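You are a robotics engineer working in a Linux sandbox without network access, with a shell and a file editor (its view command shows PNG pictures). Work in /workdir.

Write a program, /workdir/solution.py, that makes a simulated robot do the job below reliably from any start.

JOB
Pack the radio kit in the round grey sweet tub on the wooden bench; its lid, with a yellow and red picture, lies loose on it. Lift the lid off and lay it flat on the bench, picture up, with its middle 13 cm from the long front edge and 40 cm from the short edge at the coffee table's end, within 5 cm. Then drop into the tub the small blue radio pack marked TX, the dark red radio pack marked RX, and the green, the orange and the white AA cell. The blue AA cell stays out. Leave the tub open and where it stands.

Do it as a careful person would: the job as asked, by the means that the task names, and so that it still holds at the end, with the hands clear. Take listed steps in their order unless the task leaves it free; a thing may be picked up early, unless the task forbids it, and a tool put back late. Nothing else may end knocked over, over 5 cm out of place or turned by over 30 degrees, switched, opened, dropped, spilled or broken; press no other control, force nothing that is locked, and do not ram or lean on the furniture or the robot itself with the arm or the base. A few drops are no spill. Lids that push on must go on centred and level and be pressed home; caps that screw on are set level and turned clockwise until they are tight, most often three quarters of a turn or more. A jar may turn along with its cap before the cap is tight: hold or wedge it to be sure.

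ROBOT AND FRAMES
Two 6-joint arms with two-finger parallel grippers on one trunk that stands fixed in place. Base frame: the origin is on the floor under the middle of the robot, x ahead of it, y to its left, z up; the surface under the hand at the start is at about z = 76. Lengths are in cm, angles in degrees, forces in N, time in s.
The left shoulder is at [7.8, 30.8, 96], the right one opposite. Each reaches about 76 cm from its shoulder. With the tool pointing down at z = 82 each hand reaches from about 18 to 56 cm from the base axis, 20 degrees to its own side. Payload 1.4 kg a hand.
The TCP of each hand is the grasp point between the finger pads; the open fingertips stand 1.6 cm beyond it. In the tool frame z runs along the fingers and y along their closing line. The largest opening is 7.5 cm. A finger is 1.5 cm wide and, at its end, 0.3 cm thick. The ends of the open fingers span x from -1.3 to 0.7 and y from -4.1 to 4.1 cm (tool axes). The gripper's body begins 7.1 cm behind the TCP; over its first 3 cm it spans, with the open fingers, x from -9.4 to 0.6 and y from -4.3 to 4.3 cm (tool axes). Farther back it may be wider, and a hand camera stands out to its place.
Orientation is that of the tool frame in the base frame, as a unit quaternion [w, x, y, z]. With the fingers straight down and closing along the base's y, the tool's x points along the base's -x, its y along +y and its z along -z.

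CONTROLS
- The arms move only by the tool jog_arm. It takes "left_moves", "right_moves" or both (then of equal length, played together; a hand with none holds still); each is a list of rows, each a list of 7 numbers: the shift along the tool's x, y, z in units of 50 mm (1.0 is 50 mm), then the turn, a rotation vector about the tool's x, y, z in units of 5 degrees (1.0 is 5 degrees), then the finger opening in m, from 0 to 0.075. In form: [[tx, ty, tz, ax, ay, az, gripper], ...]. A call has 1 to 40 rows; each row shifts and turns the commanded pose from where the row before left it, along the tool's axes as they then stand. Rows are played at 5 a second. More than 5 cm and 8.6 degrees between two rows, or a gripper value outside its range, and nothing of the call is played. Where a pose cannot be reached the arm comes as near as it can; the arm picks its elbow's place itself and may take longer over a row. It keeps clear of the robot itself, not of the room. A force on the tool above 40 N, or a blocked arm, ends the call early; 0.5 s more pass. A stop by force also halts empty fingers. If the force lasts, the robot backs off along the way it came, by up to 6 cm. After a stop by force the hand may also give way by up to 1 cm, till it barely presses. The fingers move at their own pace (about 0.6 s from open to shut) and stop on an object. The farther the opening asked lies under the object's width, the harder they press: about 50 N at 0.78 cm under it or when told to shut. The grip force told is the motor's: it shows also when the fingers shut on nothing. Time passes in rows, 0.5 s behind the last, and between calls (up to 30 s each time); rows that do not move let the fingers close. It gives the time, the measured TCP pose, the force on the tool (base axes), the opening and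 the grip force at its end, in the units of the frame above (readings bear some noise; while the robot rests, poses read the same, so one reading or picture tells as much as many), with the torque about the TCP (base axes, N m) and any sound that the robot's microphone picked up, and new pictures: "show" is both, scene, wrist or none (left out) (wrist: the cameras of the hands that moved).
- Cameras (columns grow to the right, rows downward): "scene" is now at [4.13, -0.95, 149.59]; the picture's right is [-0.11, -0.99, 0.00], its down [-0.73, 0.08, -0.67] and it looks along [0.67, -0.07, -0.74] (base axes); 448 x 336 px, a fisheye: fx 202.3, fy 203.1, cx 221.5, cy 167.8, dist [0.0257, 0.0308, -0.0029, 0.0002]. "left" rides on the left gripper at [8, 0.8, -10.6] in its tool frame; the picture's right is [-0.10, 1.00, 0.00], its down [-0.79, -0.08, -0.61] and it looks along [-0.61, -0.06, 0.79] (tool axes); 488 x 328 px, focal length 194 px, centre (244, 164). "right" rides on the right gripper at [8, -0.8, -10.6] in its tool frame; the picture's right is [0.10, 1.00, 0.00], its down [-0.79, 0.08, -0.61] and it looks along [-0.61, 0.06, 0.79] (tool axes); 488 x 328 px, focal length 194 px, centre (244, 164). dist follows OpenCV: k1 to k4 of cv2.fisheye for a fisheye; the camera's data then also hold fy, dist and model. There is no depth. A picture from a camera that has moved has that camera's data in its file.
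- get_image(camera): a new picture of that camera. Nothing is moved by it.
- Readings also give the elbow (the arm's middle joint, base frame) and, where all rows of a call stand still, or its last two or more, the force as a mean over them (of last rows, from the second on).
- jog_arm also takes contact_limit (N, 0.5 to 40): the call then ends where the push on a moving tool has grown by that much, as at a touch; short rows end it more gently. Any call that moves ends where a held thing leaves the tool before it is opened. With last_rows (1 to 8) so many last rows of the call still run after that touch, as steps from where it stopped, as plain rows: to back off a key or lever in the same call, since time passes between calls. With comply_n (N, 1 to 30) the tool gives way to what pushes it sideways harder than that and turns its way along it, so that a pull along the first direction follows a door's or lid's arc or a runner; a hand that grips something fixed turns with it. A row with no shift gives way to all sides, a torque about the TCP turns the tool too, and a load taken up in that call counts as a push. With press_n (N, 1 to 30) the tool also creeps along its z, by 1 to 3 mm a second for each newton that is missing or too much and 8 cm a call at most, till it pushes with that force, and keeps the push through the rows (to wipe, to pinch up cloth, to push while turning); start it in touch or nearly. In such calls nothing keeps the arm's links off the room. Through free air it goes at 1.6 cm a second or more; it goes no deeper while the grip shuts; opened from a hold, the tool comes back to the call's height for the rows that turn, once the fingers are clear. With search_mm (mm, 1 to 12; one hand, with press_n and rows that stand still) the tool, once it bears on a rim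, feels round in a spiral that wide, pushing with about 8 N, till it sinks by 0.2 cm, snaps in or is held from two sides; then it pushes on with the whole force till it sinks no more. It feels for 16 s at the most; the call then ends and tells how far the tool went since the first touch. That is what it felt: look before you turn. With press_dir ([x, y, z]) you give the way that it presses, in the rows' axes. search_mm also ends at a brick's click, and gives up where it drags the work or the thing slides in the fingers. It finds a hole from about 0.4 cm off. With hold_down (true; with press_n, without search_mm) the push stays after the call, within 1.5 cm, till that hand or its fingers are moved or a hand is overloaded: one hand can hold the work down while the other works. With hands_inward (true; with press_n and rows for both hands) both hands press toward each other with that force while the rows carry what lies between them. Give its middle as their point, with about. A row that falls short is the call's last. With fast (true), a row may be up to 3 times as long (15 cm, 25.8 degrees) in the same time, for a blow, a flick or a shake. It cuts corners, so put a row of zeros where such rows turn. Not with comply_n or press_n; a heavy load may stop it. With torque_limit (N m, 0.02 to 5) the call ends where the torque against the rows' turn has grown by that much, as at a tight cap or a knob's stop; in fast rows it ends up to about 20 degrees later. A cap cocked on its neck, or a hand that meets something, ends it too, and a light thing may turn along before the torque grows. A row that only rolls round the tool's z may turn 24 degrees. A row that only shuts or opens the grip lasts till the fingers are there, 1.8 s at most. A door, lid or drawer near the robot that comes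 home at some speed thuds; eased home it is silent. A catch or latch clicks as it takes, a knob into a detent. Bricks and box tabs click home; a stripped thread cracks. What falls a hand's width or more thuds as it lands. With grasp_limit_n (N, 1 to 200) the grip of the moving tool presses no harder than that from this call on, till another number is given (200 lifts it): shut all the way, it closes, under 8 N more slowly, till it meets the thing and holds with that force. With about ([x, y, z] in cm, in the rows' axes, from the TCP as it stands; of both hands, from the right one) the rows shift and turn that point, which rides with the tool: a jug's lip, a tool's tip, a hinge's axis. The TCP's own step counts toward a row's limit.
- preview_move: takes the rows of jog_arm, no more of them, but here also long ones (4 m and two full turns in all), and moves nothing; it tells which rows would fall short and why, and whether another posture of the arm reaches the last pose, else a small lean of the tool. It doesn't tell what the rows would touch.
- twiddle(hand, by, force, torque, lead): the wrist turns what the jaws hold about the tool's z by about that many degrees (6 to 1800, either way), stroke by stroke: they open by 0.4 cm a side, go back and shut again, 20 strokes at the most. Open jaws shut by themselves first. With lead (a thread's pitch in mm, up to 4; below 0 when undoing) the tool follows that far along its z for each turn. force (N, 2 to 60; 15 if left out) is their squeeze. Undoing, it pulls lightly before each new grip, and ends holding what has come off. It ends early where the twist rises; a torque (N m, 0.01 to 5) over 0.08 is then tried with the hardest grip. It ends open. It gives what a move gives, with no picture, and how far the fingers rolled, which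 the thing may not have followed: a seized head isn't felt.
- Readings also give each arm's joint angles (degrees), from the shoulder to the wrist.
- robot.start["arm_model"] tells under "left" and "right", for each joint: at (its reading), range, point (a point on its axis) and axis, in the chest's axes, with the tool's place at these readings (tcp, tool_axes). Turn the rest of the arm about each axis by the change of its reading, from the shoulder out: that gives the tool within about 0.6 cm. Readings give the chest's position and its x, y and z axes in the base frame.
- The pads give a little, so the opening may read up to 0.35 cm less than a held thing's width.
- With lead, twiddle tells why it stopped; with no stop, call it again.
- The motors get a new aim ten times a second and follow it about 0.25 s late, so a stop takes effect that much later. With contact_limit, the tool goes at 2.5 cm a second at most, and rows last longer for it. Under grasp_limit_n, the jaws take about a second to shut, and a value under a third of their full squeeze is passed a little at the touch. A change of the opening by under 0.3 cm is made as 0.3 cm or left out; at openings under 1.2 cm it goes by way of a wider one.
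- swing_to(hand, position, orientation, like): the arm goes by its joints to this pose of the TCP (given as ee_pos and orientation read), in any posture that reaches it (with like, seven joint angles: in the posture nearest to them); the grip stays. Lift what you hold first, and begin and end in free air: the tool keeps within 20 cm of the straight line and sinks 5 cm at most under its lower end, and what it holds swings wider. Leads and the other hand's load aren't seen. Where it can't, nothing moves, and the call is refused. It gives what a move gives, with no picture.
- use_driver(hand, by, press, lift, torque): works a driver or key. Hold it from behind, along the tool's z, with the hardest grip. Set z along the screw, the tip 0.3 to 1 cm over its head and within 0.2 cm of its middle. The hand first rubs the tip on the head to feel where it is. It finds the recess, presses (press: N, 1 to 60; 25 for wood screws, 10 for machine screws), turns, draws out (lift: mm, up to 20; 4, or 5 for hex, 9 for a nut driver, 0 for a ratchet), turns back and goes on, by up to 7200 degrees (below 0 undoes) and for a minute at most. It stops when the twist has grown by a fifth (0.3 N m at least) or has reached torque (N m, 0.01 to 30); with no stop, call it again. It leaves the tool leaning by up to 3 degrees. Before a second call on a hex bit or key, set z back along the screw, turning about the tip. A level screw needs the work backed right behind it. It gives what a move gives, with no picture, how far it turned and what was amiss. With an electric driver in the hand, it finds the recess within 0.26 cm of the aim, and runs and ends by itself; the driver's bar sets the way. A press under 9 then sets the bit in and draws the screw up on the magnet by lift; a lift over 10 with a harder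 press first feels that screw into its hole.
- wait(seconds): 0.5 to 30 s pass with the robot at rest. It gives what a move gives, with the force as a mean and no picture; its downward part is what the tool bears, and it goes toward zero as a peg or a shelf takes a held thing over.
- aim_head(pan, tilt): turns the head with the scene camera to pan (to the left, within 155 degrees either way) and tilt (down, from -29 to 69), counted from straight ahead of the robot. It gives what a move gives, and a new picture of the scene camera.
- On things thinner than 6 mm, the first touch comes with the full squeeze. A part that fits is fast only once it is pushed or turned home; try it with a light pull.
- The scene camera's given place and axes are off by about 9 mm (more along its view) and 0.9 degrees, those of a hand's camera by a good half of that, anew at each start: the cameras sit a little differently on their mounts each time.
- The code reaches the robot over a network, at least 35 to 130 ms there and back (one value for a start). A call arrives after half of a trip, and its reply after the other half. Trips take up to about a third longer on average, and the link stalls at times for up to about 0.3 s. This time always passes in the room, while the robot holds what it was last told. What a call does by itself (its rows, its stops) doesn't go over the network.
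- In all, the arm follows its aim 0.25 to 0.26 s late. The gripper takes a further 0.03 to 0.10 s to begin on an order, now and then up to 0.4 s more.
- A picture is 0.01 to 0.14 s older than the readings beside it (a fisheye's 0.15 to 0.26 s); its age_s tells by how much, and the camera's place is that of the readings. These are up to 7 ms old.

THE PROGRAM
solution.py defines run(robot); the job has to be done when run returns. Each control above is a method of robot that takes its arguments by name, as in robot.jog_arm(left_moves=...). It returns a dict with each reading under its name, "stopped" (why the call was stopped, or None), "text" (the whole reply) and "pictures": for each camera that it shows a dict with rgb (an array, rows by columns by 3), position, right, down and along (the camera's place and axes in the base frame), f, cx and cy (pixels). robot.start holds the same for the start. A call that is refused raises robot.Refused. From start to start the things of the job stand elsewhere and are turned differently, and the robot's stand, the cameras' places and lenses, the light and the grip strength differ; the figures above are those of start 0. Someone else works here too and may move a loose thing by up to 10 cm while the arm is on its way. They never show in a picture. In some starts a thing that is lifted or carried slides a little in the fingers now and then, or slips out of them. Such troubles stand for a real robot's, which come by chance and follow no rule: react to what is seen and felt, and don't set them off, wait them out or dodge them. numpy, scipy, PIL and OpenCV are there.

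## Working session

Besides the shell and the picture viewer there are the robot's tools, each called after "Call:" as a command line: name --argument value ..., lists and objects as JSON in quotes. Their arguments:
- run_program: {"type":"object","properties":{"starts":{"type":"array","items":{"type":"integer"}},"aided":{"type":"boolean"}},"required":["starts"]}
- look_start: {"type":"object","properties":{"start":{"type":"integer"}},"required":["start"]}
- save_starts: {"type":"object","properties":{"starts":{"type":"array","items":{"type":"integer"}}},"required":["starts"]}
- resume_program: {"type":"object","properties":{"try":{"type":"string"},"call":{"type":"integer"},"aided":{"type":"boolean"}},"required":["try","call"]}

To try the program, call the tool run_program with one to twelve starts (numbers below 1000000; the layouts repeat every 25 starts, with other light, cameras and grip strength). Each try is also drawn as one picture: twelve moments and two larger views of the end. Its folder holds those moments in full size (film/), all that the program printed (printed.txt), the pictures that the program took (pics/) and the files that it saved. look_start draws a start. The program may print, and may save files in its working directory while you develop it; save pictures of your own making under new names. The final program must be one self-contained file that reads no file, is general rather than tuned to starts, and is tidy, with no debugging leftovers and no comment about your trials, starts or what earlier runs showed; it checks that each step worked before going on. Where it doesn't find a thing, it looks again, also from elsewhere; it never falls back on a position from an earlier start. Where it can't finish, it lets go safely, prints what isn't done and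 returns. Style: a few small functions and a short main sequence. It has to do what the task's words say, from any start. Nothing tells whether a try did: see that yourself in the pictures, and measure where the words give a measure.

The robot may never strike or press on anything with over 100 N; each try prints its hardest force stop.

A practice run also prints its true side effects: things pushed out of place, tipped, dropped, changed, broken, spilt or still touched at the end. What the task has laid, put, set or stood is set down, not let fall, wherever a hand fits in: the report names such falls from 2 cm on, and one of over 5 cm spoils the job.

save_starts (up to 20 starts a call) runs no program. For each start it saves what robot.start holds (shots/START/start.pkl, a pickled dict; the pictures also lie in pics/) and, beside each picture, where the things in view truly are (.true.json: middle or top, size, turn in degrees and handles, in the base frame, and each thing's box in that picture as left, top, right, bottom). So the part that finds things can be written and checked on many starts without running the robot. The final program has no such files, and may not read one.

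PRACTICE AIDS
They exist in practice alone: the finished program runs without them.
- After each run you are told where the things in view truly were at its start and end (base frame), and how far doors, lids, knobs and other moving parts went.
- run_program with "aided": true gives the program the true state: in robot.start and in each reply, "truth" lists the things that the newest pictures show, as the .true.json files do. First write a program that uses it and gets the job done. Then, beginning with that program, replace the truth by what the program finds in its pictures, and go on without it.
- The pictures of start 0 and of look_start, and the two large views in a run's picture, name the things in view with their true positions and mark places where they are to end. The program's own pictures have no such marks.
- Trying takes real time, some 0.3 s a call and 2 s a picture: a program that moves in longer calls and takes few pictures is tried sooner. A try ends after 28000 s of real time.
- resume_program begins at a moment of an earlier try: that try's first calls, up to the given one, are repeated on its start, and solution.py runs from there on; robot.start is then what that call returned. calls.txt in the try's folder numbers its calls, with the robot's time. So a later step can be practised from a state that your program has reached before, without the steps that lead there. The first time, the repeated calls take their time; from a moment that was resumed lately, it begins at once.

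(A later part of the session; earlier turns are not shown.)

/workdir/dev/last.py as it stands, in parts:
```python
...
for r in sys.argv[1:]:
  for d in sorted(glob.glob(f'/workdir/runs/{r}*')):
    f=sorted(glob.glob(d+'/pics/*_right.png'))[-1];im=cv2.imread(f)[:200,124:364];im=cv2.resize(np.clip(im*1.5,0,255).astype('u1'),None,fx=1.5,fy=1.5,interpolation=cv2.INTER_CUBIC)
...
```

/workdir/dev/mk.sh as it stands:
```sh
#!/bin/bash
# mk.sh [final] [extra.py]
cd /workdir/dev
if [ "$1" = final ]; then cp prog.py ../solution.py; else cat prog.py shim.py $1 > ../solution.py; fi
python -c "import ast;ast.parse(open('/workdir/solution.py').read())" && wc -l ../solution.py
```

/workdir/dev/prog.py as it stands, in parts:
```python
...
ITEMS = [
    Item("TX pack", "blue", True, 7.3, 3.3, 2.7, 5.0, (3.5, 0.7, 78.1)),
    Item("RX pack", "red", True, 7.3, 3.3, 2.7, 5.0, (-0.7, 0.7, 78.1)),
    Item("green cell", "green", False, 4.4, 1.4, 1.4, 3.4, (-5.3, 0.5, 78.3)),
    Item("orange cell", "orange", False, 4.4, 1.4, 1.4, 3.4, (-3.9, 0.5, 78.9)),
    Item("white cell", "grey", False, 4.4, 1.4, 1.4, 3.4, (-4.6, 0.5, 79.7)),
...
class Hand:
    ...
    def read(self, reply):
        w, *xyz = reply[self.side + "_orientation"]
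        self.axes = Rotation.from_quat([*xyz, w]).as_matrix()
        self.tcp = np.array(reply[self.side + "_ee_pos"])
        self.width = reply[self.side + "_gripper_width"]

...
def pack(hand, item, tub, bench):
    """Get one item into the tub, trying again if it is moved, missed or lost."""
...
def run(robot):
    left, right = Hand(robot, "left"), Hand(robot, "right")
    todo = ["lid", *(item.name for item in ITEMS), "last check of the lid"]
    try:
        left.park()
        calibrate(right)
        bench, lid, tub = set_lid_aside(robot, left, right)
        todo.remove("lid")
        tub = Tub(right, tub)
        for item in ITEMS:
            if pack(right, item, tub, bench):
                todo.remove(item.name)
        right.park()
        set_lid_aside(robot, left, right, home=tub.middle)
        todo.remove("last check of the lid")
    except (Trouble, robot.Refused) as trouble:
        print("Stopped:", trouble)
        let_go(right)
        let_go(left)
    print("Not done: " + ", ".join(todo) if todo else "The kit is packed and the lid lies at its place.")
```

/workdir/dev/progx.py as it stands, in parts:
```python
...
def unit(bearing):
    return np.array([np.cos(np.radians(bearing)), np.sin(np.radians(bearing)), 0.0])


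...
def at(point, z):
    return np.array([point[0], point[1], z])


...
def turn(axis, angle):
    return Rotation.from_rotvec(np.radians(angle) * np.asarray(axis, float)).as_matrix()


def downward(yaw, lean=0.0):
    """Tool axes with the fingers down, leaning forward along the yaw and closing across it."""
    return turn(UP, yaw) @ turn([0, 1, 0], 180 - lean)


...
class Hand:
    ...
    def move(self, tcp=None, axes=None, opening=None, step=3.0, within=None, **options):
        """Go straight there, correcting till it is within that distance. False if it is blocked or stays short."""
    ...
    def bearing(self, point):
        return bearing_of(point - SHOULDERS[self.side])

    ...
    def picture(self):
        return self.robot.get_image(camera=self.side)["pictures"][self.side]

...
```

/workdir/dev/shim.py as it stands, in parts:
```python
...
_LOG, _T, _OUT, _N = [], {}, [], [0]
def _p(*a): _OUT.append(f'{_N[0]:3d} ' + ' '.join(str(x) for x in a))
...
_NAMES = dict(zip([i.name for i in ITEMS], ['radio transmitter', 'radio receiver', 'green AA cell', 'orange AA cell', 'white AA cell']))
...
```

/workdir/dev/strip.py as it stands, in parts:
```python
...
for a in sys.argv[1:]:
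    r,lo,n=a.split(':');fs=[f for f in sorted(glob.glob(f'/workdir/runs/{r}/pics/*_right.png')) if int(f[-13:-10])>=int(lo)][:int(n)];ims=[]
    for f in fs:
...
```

View /tmp/m1.png

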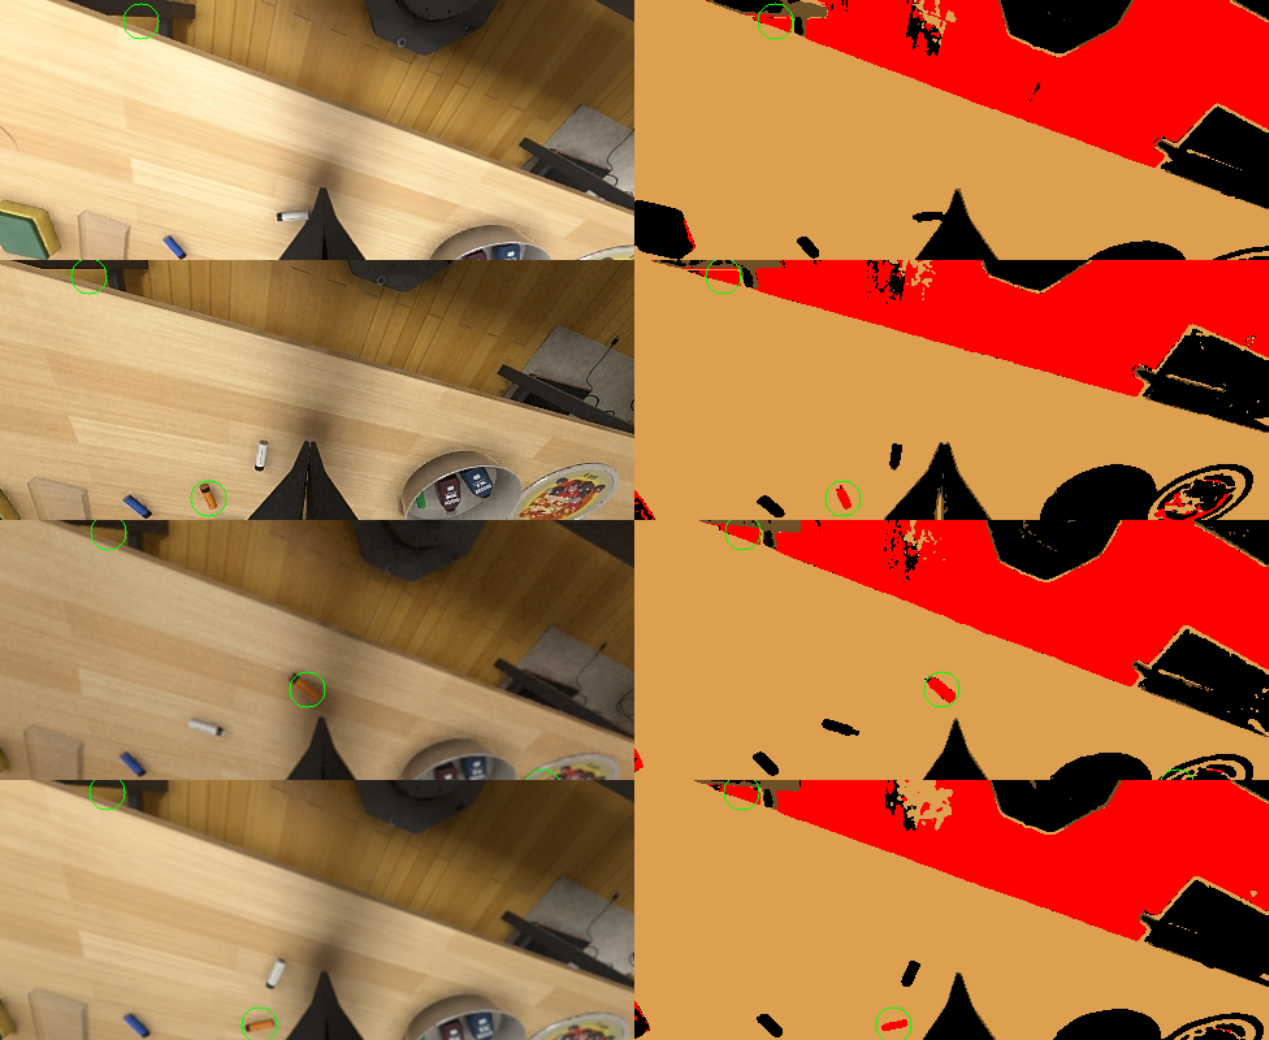

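```bash
cd /workdir/dev && python - <<'E'
s=open('prog.py').read()
def rep(a,b):
    global s
    assert s.count(a)==1,(a,s.count(a));s=s.replace(a,b)
rep("(3.5, 0.7, 78.1)","(3.5, 0.5, 78.3)");rep("(-0.7, 0.7, 78.1)","(-0.7, 0.5, 78.3)")
rep('''        for item in ITEMS:
            if pack(right, item, tub, bench):
''','''        for item in ITEMS * 2:
            if item.name in todo and pack(right, item, tub, bench):
''')
open('prog.py','w').write(s)
E
cat > led.py <<'E'
# led.py NNN... : small bright green-white glows near the middle of hand pictures
import sys,glob,cv2,numpy as np
ims=[]
for r in sys.argv[1:]:
  for d in sorted(glob.glob(f'/workdir/runs/{r}*')):
    hits=[]
    for f in sorted(glob.glob(d+'/pics/*_right.png'))[3:]:
        im=cv2.imread(f).astype(int)[20:190,170:330];b,g,rr=im[...,0],im[...,1],im[...,2]
        m=((g>150)&(g-rr>18)&(g-b>8)).astype('u1');n,l,st,c=cv2.connectedComponentsWithStats(m)
        green=cv2.connectedComponentsWithStats(((g-rr>15)&(g-b>5)).astype('u1'))
        for k in range(1,n):
            x,y=c[k].astype(int);a=green[2][green[1][l==k][0],4]
            if 2<=st[k,4] and a<110 and (im[max(y-9,0):y+10,max(x-9,0):x+10].max(axis=2)<90).mean()>.12:hits.append((f,x,y))
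    if hits:
        print(d.split('/')[-1],len(hits),hits[0][0][-13:-10],hits[-1][0][-13:-10]);f,x,y=hits[len(hits)//2];im=cv2.imread(f)[20:190,170:330].copy();cv2.circle(im,(int(x),int(y)),12,(0,0,255));cv2.putText(im,d.split('/')[-1]+' %d'%len(hits),(2,12),0,.4,(0,0,255));ims.append(im)
if ims:
    while len(ims)%10:ims.append(ims[0]*0)
    cv2.imwrite('/tmp/m1.png',np.vstack([np.hstack(ims[k:k+10]) for k in range(0,len(ims),10)]))
E
python led.py 01 02 03; cat inj_item.py
```

```text
010_start26 10 011 154
010_start27 12 041 167
012_start30 2 093 118
012_start32 2 106 158
013_start37 1 048 048
013_start38 12 044 183
013_start40 1 097 097
013_start44 2 056 160
014_start50 13 044 176
014_start52 10 055 157
014_start55 5 043 147
014_start60 4 041 167
015_start26 1 011 011
017_start32 2 187 187
017_start34 3 058 162
018_start35 2 165 338
018_start36 1 203 203
019_start64 10 088 180
019_start68 1 075 075
020_start26 1 037 037
021_start76 21 081 286
021_start77 18 099 355
021_start78 19 077 370
022_start76 10 093 247
022_start79 19 074 352
025_start80 1 044 044
025_start87 4 049 082
026_start21 1 107 107
026_start90 6 043 176
026_start91 1 056 056
026_start94 35 044 225
029_start104 2 089 147
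030_start109 21 041 174
030_start111 7 110 208

# ======== development drop injector
_ARM = {}
def _drop_rows(hand, rows, when):
    """open the fingers from the first row at which when(tcp) holds"""
    p, R = hand.tcp.copy(), hand.axes.copy()
    for k, r in enumerate(rows):
        p = p + R @ np.array(r[:3]) * 5; R = R @ turn(np.array(r[3:6]), 5)
        if when(p):
            _p('   !! INJECT drop at', p)
            return rows[:k] + [q[:6] + [min(hand.width + 2.5, 7.5) / 100] for q in rows[k:] + rows[-1:] * 2] + rows[-1:] * 3
_rt = Hand.rows_to
def _rows(s, tcp, axes, step):
    rows = _rt(s, tcp, axes, step)
    if _ARM.get('when') and s.side == 'right' and s.opening == 0 and s.width > 0.2:
        new = _drop_rows(s, rows, _ARM['when'])
        if new: _ARM['when'] = None; return new[:40]
    return rows
Hand.rows_to = _rows
def _rng(robot): return np.random.default_rng(int(abs(sum(robot.start['right_ee_pos']) * 1000)))
_grasp2 = grasp
def grasp(hand, item, tub, middle, yaw, deeper):
    g = _ARM.setdefault('g', _rng(hand.robot))
    if not _ARM.get(item.name):
        _ARM[item.name] = 1; z = g.uniform(81, 87)
        _ARM['when'] = lambda p: p[2] > z and hand.holds(item.width, item.height) and abs(hand.width - item.width) < 0.3
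    return _grasp2(hand, item, tub, middle, yaw, deeper)
_put2 = put_in
def put_in(hand, item, tub):
    g = _ARM['g']
    if _ARM[item.name] == 1:
        _ARM[item.name] = 2; u = g.uniform(2, 17)
        _ARM['when'] = lambda p: p[2] > 86 and apart(p, tub.middle) < u and hand.holds(item.width, item.height)
    _put2(hand, item, tub); _ARM['when'] = None
```

View /tmp/m1.png

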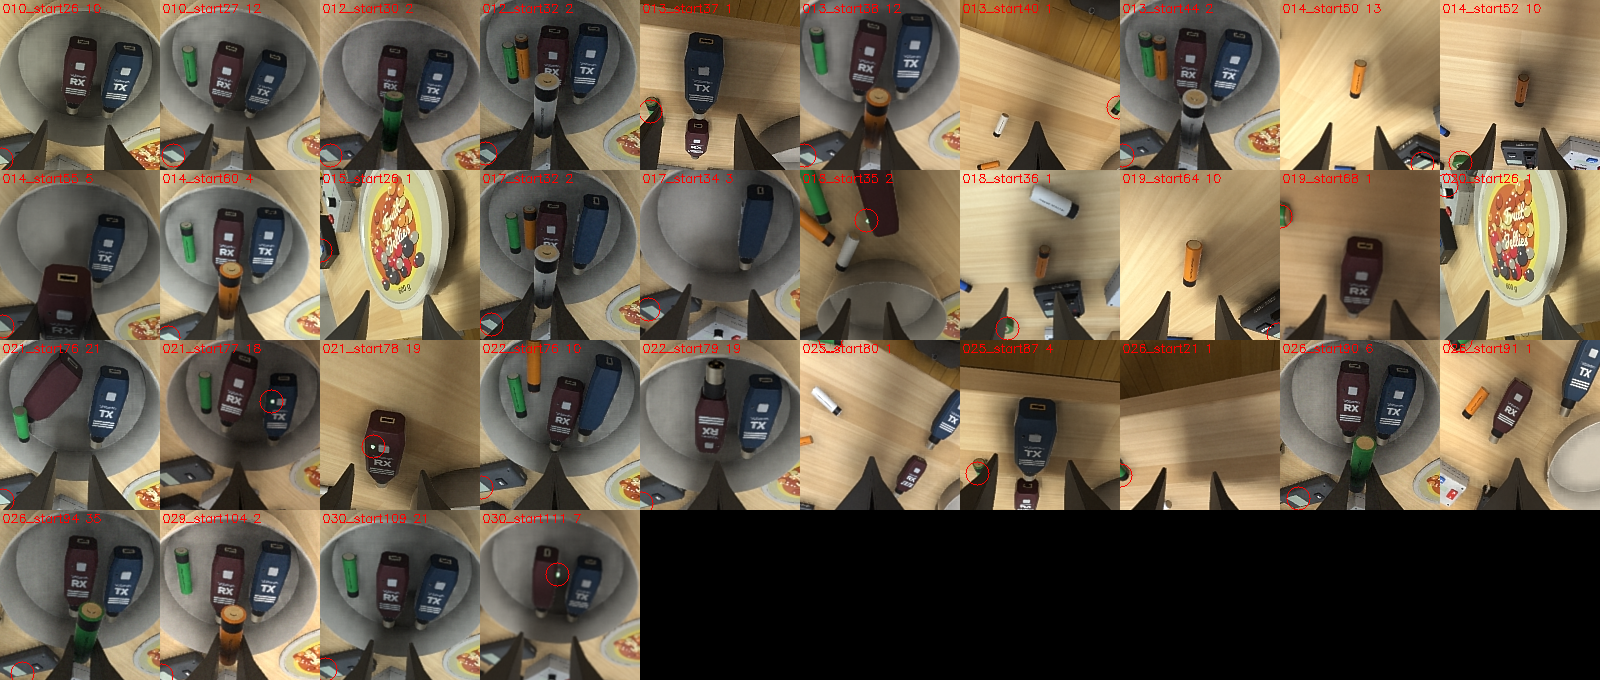

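```bash
cd /workdir/dev && python - <<'E'
s=open('led.py').read()
s=s.replace("and (im[max(y-9,0):y+10,max(x-9,0):x+10].max(axis=2)<90).mean()>.12:","and packish(im[max(y-9,0):y+10,max(x-9,0):x+10]) and 25<x<135 and y<140:")
s=s.replace("ims=[]\n","ims=[]\ndef packish(w):\n    b,g,r=np.log(w+4.).transpose(2,0,1);return (((r-2*g+b>.2)&(r-g>.15)&(g-b<.2))|(b-r>.3)).mean()>.06\n",1)
open('led.py','w').write(s)
E
python led.py 018 021 026 029 030
cat > inj_side.py <<'E'

# ======== development: drop each pack until it lies on its side (3 times at most)
_ARM = {}
_grasp2 = grasp
def grasp(hand, item, tub, middle, yaw, deeper):
    ok = _grasp2(hand, item, tub, middle, yaw, deeper=0.0 if item.is_pack else deeper)
    b = _T.get(_NAMES[item.name] + ' power button')
    if item.is_pack and ok:
        hand.picture(); b = _T.get(_NAMES[item.name] + ' power button'); _p('   !! held w', hand.width, 'button', b and b['now'])
        n = _ARM[item.name] = _ARM.get(item.name, 0) + 1
        if n <= 2:
            g = np.random.default_rng(int(abs(sum(hand.tcp)) * 1000))
            spot = np.array([tub.middle[0] - g.uniform(2, 6), tub.middle[1] - g.uniform(17, 22) - (item.name[0] == 'T') * 22, 0])
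            yaw = hand.bearing(spot) + g.uniform(-25, 25)
            roll = g.choice([-1, 1]) * 58 if hand.width > 3.0 else 0
            axes = turn(unit(yaw), roll) @ downward(yaw, 20)
            hand.move(at(spot, 88), downward(yaw, 20)); hand.move(at(spot, 84), axes, step=1.5); hand.move(at(spot, 80.2 if roll else 79.5), axes, step=0.6)
            hand.move(opening=6); _p('   !! INJECT laid down, roll', roll); hand.move(at(hand.tcp - 3 * hand.axes[:, 2], 88), step=1); hand.move(at(hand.tcp, 92), downward(yaw, 20))
            return False
    return ok
ITEMS[2:] = []
E
./mk.sh inj_side.py
```

```text
018_start35 1 338 338
021_start77 16 099 355
021_start78 11 098 370
030_start111 5 120 208
811 ../solution.py
```

Call:
run_program --starts '[111,110,112,107]' --aided true

```text
start 111: the program ran to its end; ended at 256 s after 177 calls; force stops 0; side effects: none; picture: runs/034_start111/film.png
truly, at the start (base frame, cm): sweet tub lid middle [45.7, 4.0, 81.3], turned -90.0 degrees; green AA cell middle [36.5, -32.7, 76.7], turned 149.0 degrees; sweet tub middle [48.0, 5.0, 78.5], turned -90.0 degrees; white AA cell middle [51.6, -29.9, 76.7], turned -32.0 degrees; radio receiver middle [48.5, -12.0, 77.3], turned -90.0 degrees; radio transmitter middle [36.5, -12.0, 77.3], turned -90.0 degrees; radio transmitter power button middle [33.4, -12.0, 78.7], slid to -0.0 (shut 0.0, open 0.2); backup drive power switch middle [64.6, -14.2, 80.0], turned to -12.0 degrees (shut -12.0, open 12.0); card backup drive middle [64.5, -17.5, 77.8], turned -101.0 degrees; cable test button middle [63.6, 42.0, 80.5], slid to -0.0 (shut 0.0, open 0.2); red memory card middle [66.3, -17.9, 79.5], turned -101.0 degrees; erase button middle [64.4,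 -7.3, 80.5], slid to -0.0 (shut 0.0, open 0.2); stop button middle [64.0, -4.7, 80.5], slid to -0.0 (shut 0.0, open 0.2); record button middle [63.6, -2.1, 80.5], slid to -0.0 (shut 0.0, open 0.2); cell test button middle [67.0, -31.4, 78.5], slid to -0.0 (shut 0.0, open 0.2); tone generator power switch middle [63.4, 26.7, 80.4], turned to -12.0 degrees (shut -12.0, open 12.0)
truly, at the end (base frame, cm): sweet tub lid middle [45.1, 28.2, 76.2], turned -90.0 degrees; green AA cell middle [36.5, -32.7, 76.7], turned 149.0 degrees; sweet tub middle [48.0, 5.2, 78.5], turned -92.0 degrees; orange AA cell middle [59.6, -31.9, 76.7], turned 77.0 degrees; white AA cell middle [51.6, -29.9, 76.7], turned -32.0 degrees; radio receiver middle [48.5, 4.6, 77.7], turned -47.0 degrees; radio transmitter middle [46.4, 8.0, 77.7], turned -52.0 degrees; blue AA cell middle [63.0, -45.8, 76.7], turned -55.0 degrees; clear adapter pack middle [66.5, -57.5, 76.8], turned -99.0 degrees
truly, parts that move: radio transmitter power button slides from 0 (shut) to 2 (open) mm: -0 at the start, -0 to -0 on the way, -0 at the end; backup drive power switch turns from -12 (shut) to 12 (open) degrees: -12 at the start, -12 to -12 on the way, -12 at the end; cable test button slides from 0 (shut) to 2 (open) mm: -0 at the start, -0 to -0 on the way, -0 at the end; erase button slides from 0 (shut) to 2 (open) mm: -0 at the start, -0 to -0 on the way, -0 at the end; stop button slides from 0 (shut) to 2 (open) mm: -0 at the start, -0 to -0 on the way, -0 at the end; record button slides from 0 (shut) to 2 (open) mm: -0 at the start, -0 to -0 on the way, -0 at the end; cell test button slides from 0 (shut) to 2 (open) mm: -0 at the start, -0 to -0 on the way, -0 at the end; tone generator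 power switch turns from -12 (shut) to 12 (open) degrees: -12 at the start, -12 to -12 on the way, -12 at the end
The kit is packed and the lid lies at its place.

start 110: the program ran to its end; ended at 243 s after 157 calls; force stops 0; side effects: none; picture: runs/034_start110/film.png
truly, at the start (base frame, cm): sweet tub lid middle [40.7, -1.0, 81.3], turned -90.0 degrees; green AA cell middle [29.6, -25.3, 76.7], turned 98.0 degrees; sweet tub middle [43.0, 0.0, 78.5], turned -90.0 degrees; orange AA cell middle [50.7, -33.1, 76.7], turned 98.0 degrees; white AA cell middle [31.7, -33.3, 76.7], turned -114.0 degrees; radio receiver middle [43.5, -17.0, 77.3], turned -90.0 degrees; radio transmitter middle [31.5, -17.0, 77.3], turned -90.0 degrees; radio transmitter power button middle [28.4, -17.0, 78.7], slid to -0.0 (shut 0.0, open 0.2); copy button middle [57.4, -22.1, 79.9], slid to -0.0 (shut 0.0, open 0.2); backup drive power switch middle [59.6, -19.2, 80.0], turned to -12.0 degrees (shut -12.0, open 12.0); cable test button middle [58.6, 37.0, 80.5], slid to -0.0 (shut 0.0, open 0.2); card backup drive middle [59.5, -22.5, 77.8], turned -101.0 degrees; erase button middle [59.4, -12.3, 80.5], slid to -0.0 (shut 0.0, open 0.2); red memory card middle [61.3, -22.9, 79.5], turned -101.0 degrees; stop button middle [59.0, -9.7, 80.5], slid to -0.0 (shut 0.0, open 0.2); cable tester power switch middle [59.9, 48.1, 80.6], turned to -12.0 degrees (shut -12.0, open 12.0)
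truly, at the end (base frame, cm): sweet tub lid middle [40.6, 25.3, 76.2], turned -89.0 degrees; green AA cell middle [29.6, -25.3, 76.7], turned 98.0 degrees; sweet tub middle [43.7, 0.1, 78.5], turned -98.0 degrees; orange AA cell middle [50.7, -33.1, 76.7], turned 98.0 degrees; white AA cell middle [31.7, -33.3, 76.7], turned -114.0 degrees; radio receiver middle [43.0, -0.9, 78.0], turned -11.0 degrees; radio transmitter middle [41.0, 2.6, 77.7], turned -58.0 degrees; blue AA cell middle [58.0, -50.8, 76.7], turned -55.0 degrees; cell test button middle [62.0, -36.4, 78.5], slid to -0.0 (shut 0.0, open 0.2); clear adapter pack middle [61.5, -62.5, 76.8], turned -99.0 degrees; cell tester middle [63.5, -34.5, 77.6], turned -80.0 degrees; copy button middle [57.4, -22.1, 79.9], slid to -0.0 (shut 0.0, open 0.2); card backup drive middle [59.5, -22.5, 77.8], turned -101.0 degrees; red memory card middle [61.3, -22.9, 79.5], turned -101.0 degrees; sponge middle [61.5, -74.0, 77.6]
truly, parts that move: radio transmitter power button slides from 0 (shut) to 2 (open) mm: -0 at the start, -0 to -0 on the way, -0 at the end; copy button slides from 0 (shut) to 2 (open) mm: -0 at the start, -0 to -0 on the way, -0 at the end; backup drive power switch turns from -12 (shut) to 12 (open) degrees: -12 at the start, -12 to -12 on the way, -12 at the end; cable test button slides from 0 (shut) to 2 (open) mm: -0 at the start, -0 to -0 on the way, -0 at the end; erase button slides from 0 (shut) to 2 (open) mm: -0 at the start, -0 to -0 on the way, -0 at the end; stop button slides from 0 (shut) to 2 (open) mm: -0 at the start, -0 to -0 on the way, -0 at the end; cable tester power switch turns from -12 (shut) to 12 (open) degrees: -12 at the start, -12 to -12 on the way, -12 at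 the end; record button slides from 0 (shut) to 2 (open) mm: -0 at the start, -0 to -0 on the way, -0 at the end
The kit is packed and the lid lies at its place.

start 112: the program ran to its end; ended at 253 s after 172 calls; force stops 0; side effects: none; picture: runs/034_start112/film.png
truly, at the start (base frame, cm): sweet tub lid middle [45.7, -1.0, 81.3], turned -90.0 degrees; green AA cell middle [42.8, -22.5, 76.7], turned 94.0 degrees; sweet tub middle [48.0, 0.0, 78.5], turned -90.0 degrees; orange AA cell middle [47.6, -37.8, 76.7], turned -18.0 degrees; white AA cell middle [47.0, -28.4, 76.7], turned -155.0 degrees; radio receiver middle [48.5, -17.0, 77.3], turned -90.0 degrees; radio transmitter middle [36.5, -17.0, 77.3], turned -90.0 degrees; backup drive power switch middle [64.6, -19.2, 80.0], turned to -12.0 degrees (shut -12.0, open 12.0); erase button middle [64.4, -12.3, 80.5], slid to -0.0 (shut 0.0, open 0.2); cable test button middle [63.6, 37.0, 80.5], slid to -0.0 (shut 0.0, open 0.2); card backup drive middle [64.5, -22.5, 77.8], turned -101.0 degrees; stop button middle [64.0, -9.7, 80.5], slid to -0.0 (shut 0.0, open 0.2); red memory card middle [66.3, -22.9, 79.5], turned -101.0 degrees; record button middle [63.6, -7.1, 80.5], slid to -0.0 (shut 0.0, open 0.2); cable tester power switch middle [64.9, 48.1, 80.6], turned to -12.0 degrees (shut -12.0, open 12.0); recorder power switch middle [63.3, -4.4, 80.6], turned to -12.0 degrees (shut -12.0, open 12.0)
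truly, at the end (base frame, cm): sweet tub lid middle [45.1, 23.9, 76.2], turned -92.0 degrees; green AA cell middle [43.6, -24.3, 76.7], turned 90.0 degrees; sweet tub middle [48.1, 0.3, 78.5], turned -89.0 degrees; orange AA cell middle [47.6, -37.8, 76.7], turned -18.0 degrees; white AA cell middle [47.0, -28.4, 76.7], turned -155.0 degrees; radio receiver middle [48.5, -0.2, 77.7], turned -53.0 degrees; radio transmitter middle [45.7, 3.2, 77.7], turned -52.0 degrees; blue AA cell middle [63.0, -50.8, 76.7], turned -55.0 degrees; clear adapter pack middle [66.5, -62.5, 76.8], turned -99.0 degrees; cell test button middle [67.0, -36.4, 78.5], slid to -0.0 (shut 0.0, open 0.2)
truly, parts that move: backup drive power switch turns from -12 (shut) to 12 (open) degrees: -12 at the start, -12 to -12 on the way, -12 at the end; erase button slides from 0 (shut) to 2 (open) mm: -0 at the start, -0 to -0 on the way, -0 at the end; cable test button slides from 0 (shut) to 2 (open) mm: -0 at the start, -0 to -0 on the way, -0 at the end; stop button slides from 0 (shut) to 2 (open) mm: -0 at the start, -0 to -0 on the way, -0 at the end; record button slides from 0 (shut) to 2 (open) mm: -0 at the start, -0 to -0 on the way, -0 at the end; cable tester power switch turns from -12 (shut) to 12 (open) degrees: -12 at the start, -12 to -12 on the way, -12 at the end; recorder power switch turns from -12 (shut) to 12 (open) degrees: -12 at the start, -12 to -12 on the way, -12 at the end; copy button slides from 0 (shut) to 2 (open) mm: -0 at the start, -0 to -0 on the way, -0 at the end
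The kit is packed and the lid lies at its place.

start 107: the program ran to its end; ended at 274 s after 187 calls; force stops 0; side effects: none; picture: runs/034_start107/film.png
truly, at the start (base frame, cm): sweet tub lid middle [40.7, 4.0, 81.3], turned -90.0 degrees; green AA cell middle [28.6, -18.1, 76.7], turned -37.0 degrees; sweet tub middle [43.0, 5.0, 78.5], turned -90.0 degrees; orange AA cell middle [43.2, -24.9, 76.7], turned 134.0 degrees; white AA cell middle [37.5, -33.3, 76.7], turned 106.0 degrees; radio receiver middle [43.5, -12.0, 77.3], turned -90.0 degrees; radio transmitter middle [31.5, -12.0, 77.3], turned -90.0 degrees; radio transmitter power button middle [28.4, -12.0, 78.7], slid to -0.0 (shut 0.0, open 0.2); copy button middle [57.4, -17.1, 79.9], slid to -0.0 (shut 0.0, open 0.2); cable test button middle [58.6, 42.0, 80.5], slid to -0.0 (shut 0.0, open 0.2); backup drive power switch middle [59.6, -14.2, 80.0], turned to -12.0 degrees (shut -12.0, open 12.0); erase button middle [59.4, -7.3, 80.5], slid to -0.0 (shut 0.0, open 0.2); card backup drive middle [59.5, -17.5, 77.8], turned -101.0 degrees; stop button middle [59.0, -4.7, 80.5], slid to -0.0 (shut 0.0, open 0.2); tone generator power switch middle [58.4, 26.7, 80.4], turned to -12.0 degrees (shut -12.0, open 12.0); red memory card middle [61.3, -17.9, 79.5], turned -101.0 degrees
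truly, at the end (base frame, cm): sweet tub lid middle [40.6, 29.4, 76.2], turned -88.0 degrees; test bench top [63.5, -5.0, 76.0], turned -90.0 degrees; green AA cell middle [28.6, -18.1, 76.7], turned -37.0 degrees; sweet tub middle [43.0, 5.0, 78.5], turned -90.0 degrees; orange AA cell middle [43.2, -24.9, 76.7], turned 134.0 degrees; white AA cell middle [37.3, -32.2, 76.7], turned 103.0 degrees; radio receiver middle [42.9, 4.0, 77.7], turned -50.0 degrees; radio transmitter middle [37.5, -35.2, 77.3], turned -73.0 degrees; radio transmitter power button middle [34.6, -36.1, 78.7], slid to -0.0 (shut 0.0, open 0.2); blue AA cell middle [58.0, -45.8, 76.7], turned -55.0 degrees; clear adapter pack middle [61.5, -57.5, 76.8], turned -99.0 degrees; cell test button middle [62.0, -31.4, 78.5], slid to -0.0 (shut 0.0, open 0.2); sponge middle [61.5, -69.0, 77.6]; cell tester middle [63.5, -29.5, 77.6], turned -80.0 degrees
truly, parts that move: radio transmitter power button slides from 0 (shut) to 2 (open) mm: -0 at the start, -0 to -0 on the way, -0 at the end; copy button slides from 0 (shut) to 2 (open) mm: -0 at the start, -0 to -0 on the way, -0 at the end; cable test button slides from 0 (shut) to 2 (open) mm: -0 at the start, -0 to -0 on the way, -0 at the end; backup drive power switch turns from -12 (shut) to 12 (open) degrees: -12 at the start, -12 to -12 on the way, -12 at the end; erase button slides from 0 (shut) to 2 (open) mm: -0 at the start, -0 to -0 on the way, -0 at the end; stop button slides from 0 (shut) to 2 (open) mm: -0 at the start, -0 to -0 on the way, -0 at the end; tone generator power switch turns from -12 (shut) to 12 (open) degrees: -12 at the start, -12 to -12 on the way, -12 at the end; record button slides from 0 (shut) to 2 (open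) mm: -0 at the start, -0 to -0 on the way, -0 at the end
Not done: TX pack
```

```bash
cd /workdir/dev && python led.py 034; for s in 111 110 112; do echo "#### $s"; grep -E '!!|=====|grasp (True|False)|FAIL|packed|find_item \[\]|pack_middle' ../runs/034_start$s/trace.txt | cut -c1-150; done; echo '#### 107'; awk '/===== TX/,/===== RX/' ../runs/034_start107/trace.txt | cut -c1-170 | head -110
```

```text
#### 111
 33 ===== TX pack
 41 pack_middle shift 1.0
 45 grasp True | true [45.6, -12.5, 87.8] 0 t90
 46    !! held w 3.26 button -0.0
 50    !! INJECT laid down, roll -58
 61 pack_middle shift 0.7
 64 grasp True | true [45.5, -38.9, 85.4] -12 t89
 65    !! held w 3.22 button -0.0
 69    !! INJECT laid down, roll 58
 73 find_item [] | true [45.6, -36.8, 77.3] 7 t90
 85 find_item [] | true [39.0, -44.3, 77.3] -18 t90
 87 find_item [] | true [39.0, -44.3, 77.3] -18 t90
 95 pack_middle shift 1.0
 99 grasp True | true [45.5, -44.0, 87.4] -17 t90
100    !! held w 3.22 button -0.0
110 packed True | true [46.3, 7.8, 77.7] 39 t90
110 ===== RX pack
119 pack_middle shift 1.5
123 grasp True | true [48.4, -11.9, 86.8] 1 t90
124    !! held w 3.22 button -0.0
128    !! INJECT laid down, roll 58
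140 pack_middle shift 1.0
144 grasp True | true [45.7, -11.9, 86.5] 30 t88
145    !! held w 3.24 button -0.0
149    !! INJECT laid down, roll -58
160 pack_middle shift 1.1
164 grasp True | true [47.9, -15.4, 86.6] 40 t90
165    !! held w 3.22 button -0.0
175 packed True | true [48.5, 4.6, 77.7] 43 t90
#### 110
 32 ===== TX pack
 40 pack_middle shift 0.0
 44 grasp True | true [39.0, -16.8, 87.8] 0 t90
 45    !! held w 3.27 button -0.0
 49    !! INJECT laid down, roll 58
 59 pack_middle shift 0.2
 62 grasp True | true [40.7, -34.5, 86.1] -24 t89
 63    !! held w 3.27 button -0.0
 67    !! INJECT laid down, roll 58
 71 find_item [] | true [40.5, -34.1, 77.3] 16 t90
 79 pack_middle shift 0.1
 82 grasp True | true [40.1, -34.2, 85.9] 15 t89
 83    !! held w 3.29 button -0.0
 93 packed True | true [40.2, 1.7, 77.7] 34 t90
 93 ===== RX pack
101 pack_middle shift 0.1
105 grasp True | true [43.2, -17.1, 85.8] 0 t89
106    !! held w 3.27 button -0.0
110    !! INJECT laid down, roll 58
120 pack_middle shift 0.0
123 grasp True | true [38.8, -17.6, 86.0] 34 t89
124    !! held w 3.27 button -0.0
128    !!  [('right hand out of reach, approached as far as the arm can', "row 1 (row 1: the arm can't take that pose from this posture; short by 0.0 
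129    !! INJECT laid down, roll -58
140 pack_middle shift 0.2
144 grasp True | true [42.1, -22.1, 86.2] 86 t89
145    !! held w 2.67 button -0.0
155 packed True | true [43.0, -0.9, 78.0] 79 t90
#### 112
 32 ===== TX pack
 40 pack_middle shift 1.0
 45 grasp True | true [45.3, -17.1, 87.6] 0 t90
 46    !! held w 3.25 button -0.0
 50    !! INJECT laid down, roll -58
 60 pack_middle shift 0.7
 65 grasp True | true [45.0, -43.5, 87.5] -47 t90
 66    !! held w 3.25 button -0.0
 70    !! INJECT laid down, roll -58
 74 find_item [] | true [42.3, -49.4, 77.3] -12 t90
 76 find_item [] | true [42.3, -49.4, 77.3] -12 t90
 78 find_item [] | true [42.3, -49.4, 77.3] -12 t90
 80 find_item [] | true [42.3, -49.4, 77.3] -12 t90
 90 pack_middle shift 0.4
 94 grasp True | true [44.9, -49.2, 86.6] -11 t89
 95    !! held w 3.25 button -0.0
105 packed True | true [45.8, 2.7, 77.7] 36 t90
105 ===== RX pack
107 find_item [] | true [48.5, -17.0, 77.3] 0 t90
116 pack_middle shift 1.2
120 grasp True | true [48.5, -16.9, 86.9] 1 t90
121    !! held w 3.25 button -0.0
125    !! INJECT laid down, roll 58
136 pack_middle shift 1.0
140 grasp True | true [47.7, -15.3, 86.9] -1 t90
141    !! held w 3.25 button -0.0
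145    !! INJECT laid down, roll -58
155 pack_middle shift 0.8
159 grasp True | true [44.9, -21.8, 86.4] -1 t88
160    !! held w 3.22 button -0.0
170 packed True | true [48.5, -0.2, 77.7] 37 t90
#### 107
 34 ===== TX pack
 35   mv locate x1 [ 33.39 -23.71  96.62] err [ 0.39  0.29 -0.38] w 0.0 F [2.7, 1.6, 1.3]  
 36 find_item [(([ 30.07, -11.22]), 2), (([ 73.56, -62.64]), -89)] | true [31.5, -12.0, 77.3] 0 t90
 37   mv close_in x1 [ 25.91 -11.5   88.67] err [-0.14 -0.15  0.01] w 5.02 F [2.9, 2.1, 0.0]  
 38 find_item [(([ 30.73, -11.41]), 4)] | true [31.5, -12.0, 77.3] 0 t90
 39   mv close_in x1 [ 28.36 -11.52  84.67] err [0.19 0.09 0.27] w 5.02 F [-0.7, 0.8, 2.0]  
 40 find_item [(([ 30.87, -11.59]), 5)] | true [31.5, -12.0, 77.3] 0 t90
 41   mv close_in x1 [ 29.11 -11.88  81.95] err [-0.12 -0.16  0.09] w 5.02 F [-0.5, 0.5, 0.6]  
 42 find_item [(([ 31.15, -11.52]), 4)] | true [31.5, -12.0, 77.3] 0 t90
 42 pack_middle shift 0.1
 44   mv grasp x2 [ 30.99 -11.53  78.38] err [ 0.14  0.01 -0.06] w 5.02 F [-2.5, -2.0, 0.6]  
 45   mv grasp x1 [ 31.   -11.44  78.37] err [ 0.01  0.09 -0.01] w 3.27 F [-3.4, -2.3, 0.2]  held [-0.1 -0.3  1.1] t90
 46   mv grasp x1 [ 30.77 -11.61  80.14] err [-0.23 -0.17 -0.73] w 3.27 F [0.1, 1.3, -4.8]  held [-0.  -0.3  1.1] t89
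 47   mv rise x1 [ 39.5  -11.57  88.81] err [0.09 0.04 0.81] w 3.27 F [-4.8, -1.5, -0.9]  held [ 0.1 -0.1  1.1] t92
 47 grasp True | true [39.8, -11.6, 87.8] 2 t92
 48    !! held w 3.27 button -0.0
 49   mv grasp x1 [ 37.21 -35.94  87.68] err [-0.01  0.22 -0.32] w 3.23 F [2.5, -0.6, 0.7]  held [0.1 0.1 1.2] t94
 50   mv grasp x1 [ 37.25 -36.15  83.92] err [ 0.03  0.01 -0.08] w 3.23 F [-3.0, -3.0, 0.6]  held [-0.2 -0.1  1.1] t96
 51   mv grasp x1 [ 37.55 -36.11  80.38] err [0.33 0.05 0.18] w 3.23 F [0.4, 0.2, 1.6]  held [-0.2 -0.2  1.1] t96
 52   mv grasp x1 [ 37.36 -36.19  80.41] err [-0.19 -0.08  0.03] w 5.94 F [-1.4, -1.3, 0.3]  
 52    !! INJECT laid down, roll -58
 53   mv grasp x1 [ 36.38 -33.71  87.48] err [-0.18 -0.   -0.52] w 5.94 F [0.1, -1.5, -2.6]  
 54   mv grasp x1 [ 36.47 -33.65  92.17] err [0.09 0.06 0.17] w 5.94 F [0.9, 1.0, -1.4]  
 55   mv locate x1 [ 44.07 -30.11  94.73] err [ 0.07 -0.11  0.73] w 2.94 F [-9.1, -1.0, -2.3]  held [ 7.1 -9.1 17.3] t90
 56 find_item [] | true [37.3, -39.2, 77.3] 1 t90
 57   mv locate x1 [ 42.19 -11.95  94.21] err [0.19 0.05 0.21] w 0.0 F [-3.7, -1.7, -1.1]  
 58 find_item [] | true [37.3, -39.2, 77.3] 1 t90
 59   mv locate x1 [ 31.92 -43.95  94.89] err [-0.08  0.05 -0.11] w 0.0 F [-2.2, 1.3, -0.9]  
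 60 find_item [(([ 36.44, -39.08]), 3)] | true [37.3, -39.2, 77.3] 1 t90
 61   mv close_in x1 [ 32.28 -39.43  88.62] err [-0.06 -0.16 -0.01] w 5.02 F [3.6, -3.0, 1.0]  
 62 find_item [(([ 37.42, -39.09]), 4)] | true [37.3, -39.2, 77.3] 1 t90
 63   mv close_in x1 [ 34.94 -39.3   84.7 ] err [ 0.08 -0.02  0.3 ] w 5.02 F [-0.9, -0.8, 1.9]  
 64 find_item [(([ 40.63, -45.67]), -19)] | true [39.9, -45.9, 77.3] -23 t90
 65   mv rise x1 [ 34.72 -39.2   87.27] err [-0.22  0.1  -0.73] w 5.02 F [-1.0, -0.6, -1.8]  
 66   mv locate x1 [30.06 -6.14 94.39] err [ 0.06 -0.14  0.39] w 0.0 F [-3.4, -3.0, -1.0]  
 67 find_item [] | true [39.9, -45.9, 77.3] -23 t90
 68   mv locate x1 [38.09  8.01 95.34] err [0.09 0.01 0.34] w 0.0 F [-4.5, -7.7, -3.1]  
 69 find_item [] | true [39.9, -45.9, 77.3] -23 t90
 70   mv locate x1 [ 33.24 -23.71  96.73] err [ 0.24  0.29 -0.27] w 0.0 F [3.4, 1.4, 0.5]  
 71 find_item [(([ 39.75, -44.81]), -22), (([ 73.57, -62.58]), -89)] | true [39.9, -45.9, 77.3] -23 t90
 72   mv close_in x1 [ 35.72 -43.58  89.1 ] err [-0.22 -0.29  0.47] w 5.02 F [0.4, 0.0, 1.5]  
 73 find_item [(([ 39.65, -45.9 ]), -19)] | true [39.9, -45.9, 77.3] -23 t90
 74   mv close_in x1 [ 37.13 -44.85  84.24] err [-0.1   0.19 -0.16] w 5.02 F [-1.9, 0.6, 1.9]  
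 75 find_item [(([ 39.91, -46.08]), -20)] | true [39.9, -45.9, 77.3] -23 t90
 76   mv close_in x1 [ 38.23 -45.4   81.77] err [-0.14  0.11 -0.09] w 5.02 F [-2.3, 1.6, 0.3]  
 77 find_item [(([ 39.99, -46.21]), -20)] | true [39.9, -45.9, 77.3] -23 t90
 77 pack_middle shift 0.0
 78   mv grasp x1 [ 39.57 -46.1   78.5 ] err [ 0.   -0.04  0.06] w 5.02 F [-2.0, 2.0, 0.7]  
 79   mv grasp x1 [ 39.73 -46.26  78.55] err [ 0.16 -0.16  0.05] w 3.27 F [0.3, 0.2, 1.8]  held [0.4 0.4 1.1] t90
 80   mv rise x1 [ 39.54 -46.09  87.03] err [-0.19  0.17 -0.97] w 3.27 F [-0.1, 0.2, -2.8]  held [0.4 0.3 1.1] t89
 80 grasp True | true [39.6, -45.8, 85.8] -23 t89
 81    !! held w 3.27 button -0.0
 82   mv grasp x1 [ 37.86 -37.87  88.25] err [ 0.38 -0.15  0.25] w 3.27 F [3.5, -0.9, -0.5]  held [0.3 0.  1.1] t91
 83   mv grasp x1 [ 37.38 -37.86  84.35] err [-0.1  -0.14  0.35] w 3.27 F [0.1, -1.1, 0.9]  held [ 0.4 -0.   1.5] t87
 84   mv grasp x1 [ 37.48 -37.8   80.12] err [ 0.   -0.08 -0.08] w 3.27 F [-0.5, 0.0, 1.4]  held [0.4 0.  1.6] t87
 85   mv grasp x1 [ 37.43 -37.73  80.11] err [-0.05  0.07 -0.01] w 5.97 F [-0.7, 1.1, 1.0]  
 85    !! INJECT laid down, roll 58
 86   mv grasp x1 [ 35.19 -39.11  87.57] err [-0.19  0.23 -0.43] w 5.97 F [0.6, -0.6, -2.0]  
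 87   mv grasp x1 [ 35.14 -39.3   92.2 ] err [-0.05 -0.19  0.2 ] w 5.97 F [-0.1, -0.8, -1.6]  
 88   mv locate x1 [ 44.14 -30.01  94.37] err [ 0.14 -0.01  0.37] w 0.49 F [-8.1, -0.7, -2.4]  held [ 6.8 -5.1 17. ] t90
 89 find_item [] | true [37.5, -35.2, 77.3] 17 t90
 90   mv locate x1 [ 42.05 -11.91  94.17] err [0.05 0.09 0.17] w 0.0 F [-6.4, -3.9, -3.9]  
 91 find_item [] | true [37.5, -35.2, 77.3] 17 t90
 92   mv locate x1 [ 31.87 -44.12  94.87] err [-0.13 -0.12 -0.13] w 0.0 F [-3.2, 1.7, -1.1]  
 93 find_item [] | true [37.5, -35.2, 77.3] 17 t90
 94   mv locate x1 [29.95 -5.82 94.54] err [-0.05  0.18  0.54] w 0.0 F [-6.7, -5.8, -2.4]  
 95 find_item [] | true [37.5, -35.2, 77.3] 17 t90
 96   mv locate x1 [37.85  7.78 95.24] err [-0.15 -0.22  0.24] w 0.0 F [0.8, 0.5, 0.6]  
 97 find_item [] | true [37.5, -35.2, 77.3] 17 t90
 98   mv locate x1 [ 33.53 -23.72  96.66] err [ 0.53  0.28 -0.34] w 0.0 F [2.6, 1.0, 0.8]  
 99 find_item [(([ 73.58, -62.55]), -89)] | true [37.5, -35.2, 77.3] 17 t90
100   mv locate x1 [ 43.88 -30.33  94.39] err [-0.12 -0.33  0.39] w 0.0 F [-5.0, 0.0, -1.7]  
101 find_item [] | true [37.5, -35.2, 77.3] 17 t90
102   mv look x1 [39.87  2.96 89.05] err [-0.1   0.37  0.05] w 0.0 F [1.2, 0.9, 1.5]  
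103 fit_rim [42.95  5.37 81.29] | true [43.0, 5.0, 78.5] 0 t0
103 shows_in_tub False | true [37.5, -35.2, 77.3] 17 t90
103 packed False | true [37.5, -35.2, 77.3] 17 t90
103 ===== RX pack
169 ===== TX pack
170   mv locate x1 [ 32.99 -23.85  97.09] err [-0.01  0.15  0.09] w 0.0 F [1.8, 0.8, 0.0]  
171 find_item [] | true [37.5, -35.2, 77.3] 17 t90
172   mv locate x1 [ 43.61 -30.05  94.2 ] err [-0.39 -0.05  0.2 ] w 0.0 F [-5.5, 0.5, -1.6]  
173 find_item [] | true [37.5, -35.2, 77.3] 17 t90
174   mv locate x1 [ 42.44 -12.14  94.07] err [ 0.44 -0.14  0.07] w 0.0 F [-6.5, -2.9, -2.5]  
175 find_item [] | true [37.5, -35.2, 77.3] 17 t90
176   mv locate x1 [ 32.1  -43.76  95.03] err [0.1  0.24 0.03] w 0.0 F [-5.8, 2.3, -1.6]  
177 find_item [] | true [37.5, -35.2, 77.3] 17 t90
178   mv locate x1 [29.87 -6.43 94.13] err [-0.13 -0.43  0.13] w 0.0 F [-0.4, 0.9, 0.0]  
179 find_item [] | true [37.5, -35.2, 77.3] 17 t90
180   mv locate x1 [38.    8.26 95.32] err [0.   0.26 0.32] w 0.0 F [-4.0, -6.5, -2.3]  
181 find_item [] | true [37.5, -35.2, 77.3] 17 t90
182   mv locate x1 [ 33.41 -23.66  96.57] err [ 0.41  0.34 -0.43] w 0.0 F [3.5, 0.8, 0.9]  
183 find_item [(([ 73.56, -62.65]), -89)] | true [37.5, -35.2, 77.3] 17 t90
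184   mv look x1 [39.67  2.23 89.4 ] err [-0.38 -0.43  0.4 ] w 0.0 F [-2.4, -3.1, -0.5]  
185 fit_rim [42.89  5.4  81.3 ] | true [43.0, 5.0, 78.5] 0 t0
185 shows_in_tub False | true [37.5, -35.2, 77.3] 17 t90
185 packed False | true [37.5, -35.2, 77.3] 17 t90
186   mv park x1 [ 30.15 -49.91  97.83] err [ 0.15  0.09 -0.17] w 0.0 F [-3.2, 3.1, -2.2]  
187 overview corner [28.88 69.86] goal [41.24 29.65 76.  ] lid [41.7  29.55 76.5 ] tub [43.65  5.25 81.  ] | true [40.6, 29.4, 76.2] 2 t0 | true [43.0, 5.0, 78.5] 0 t0
```

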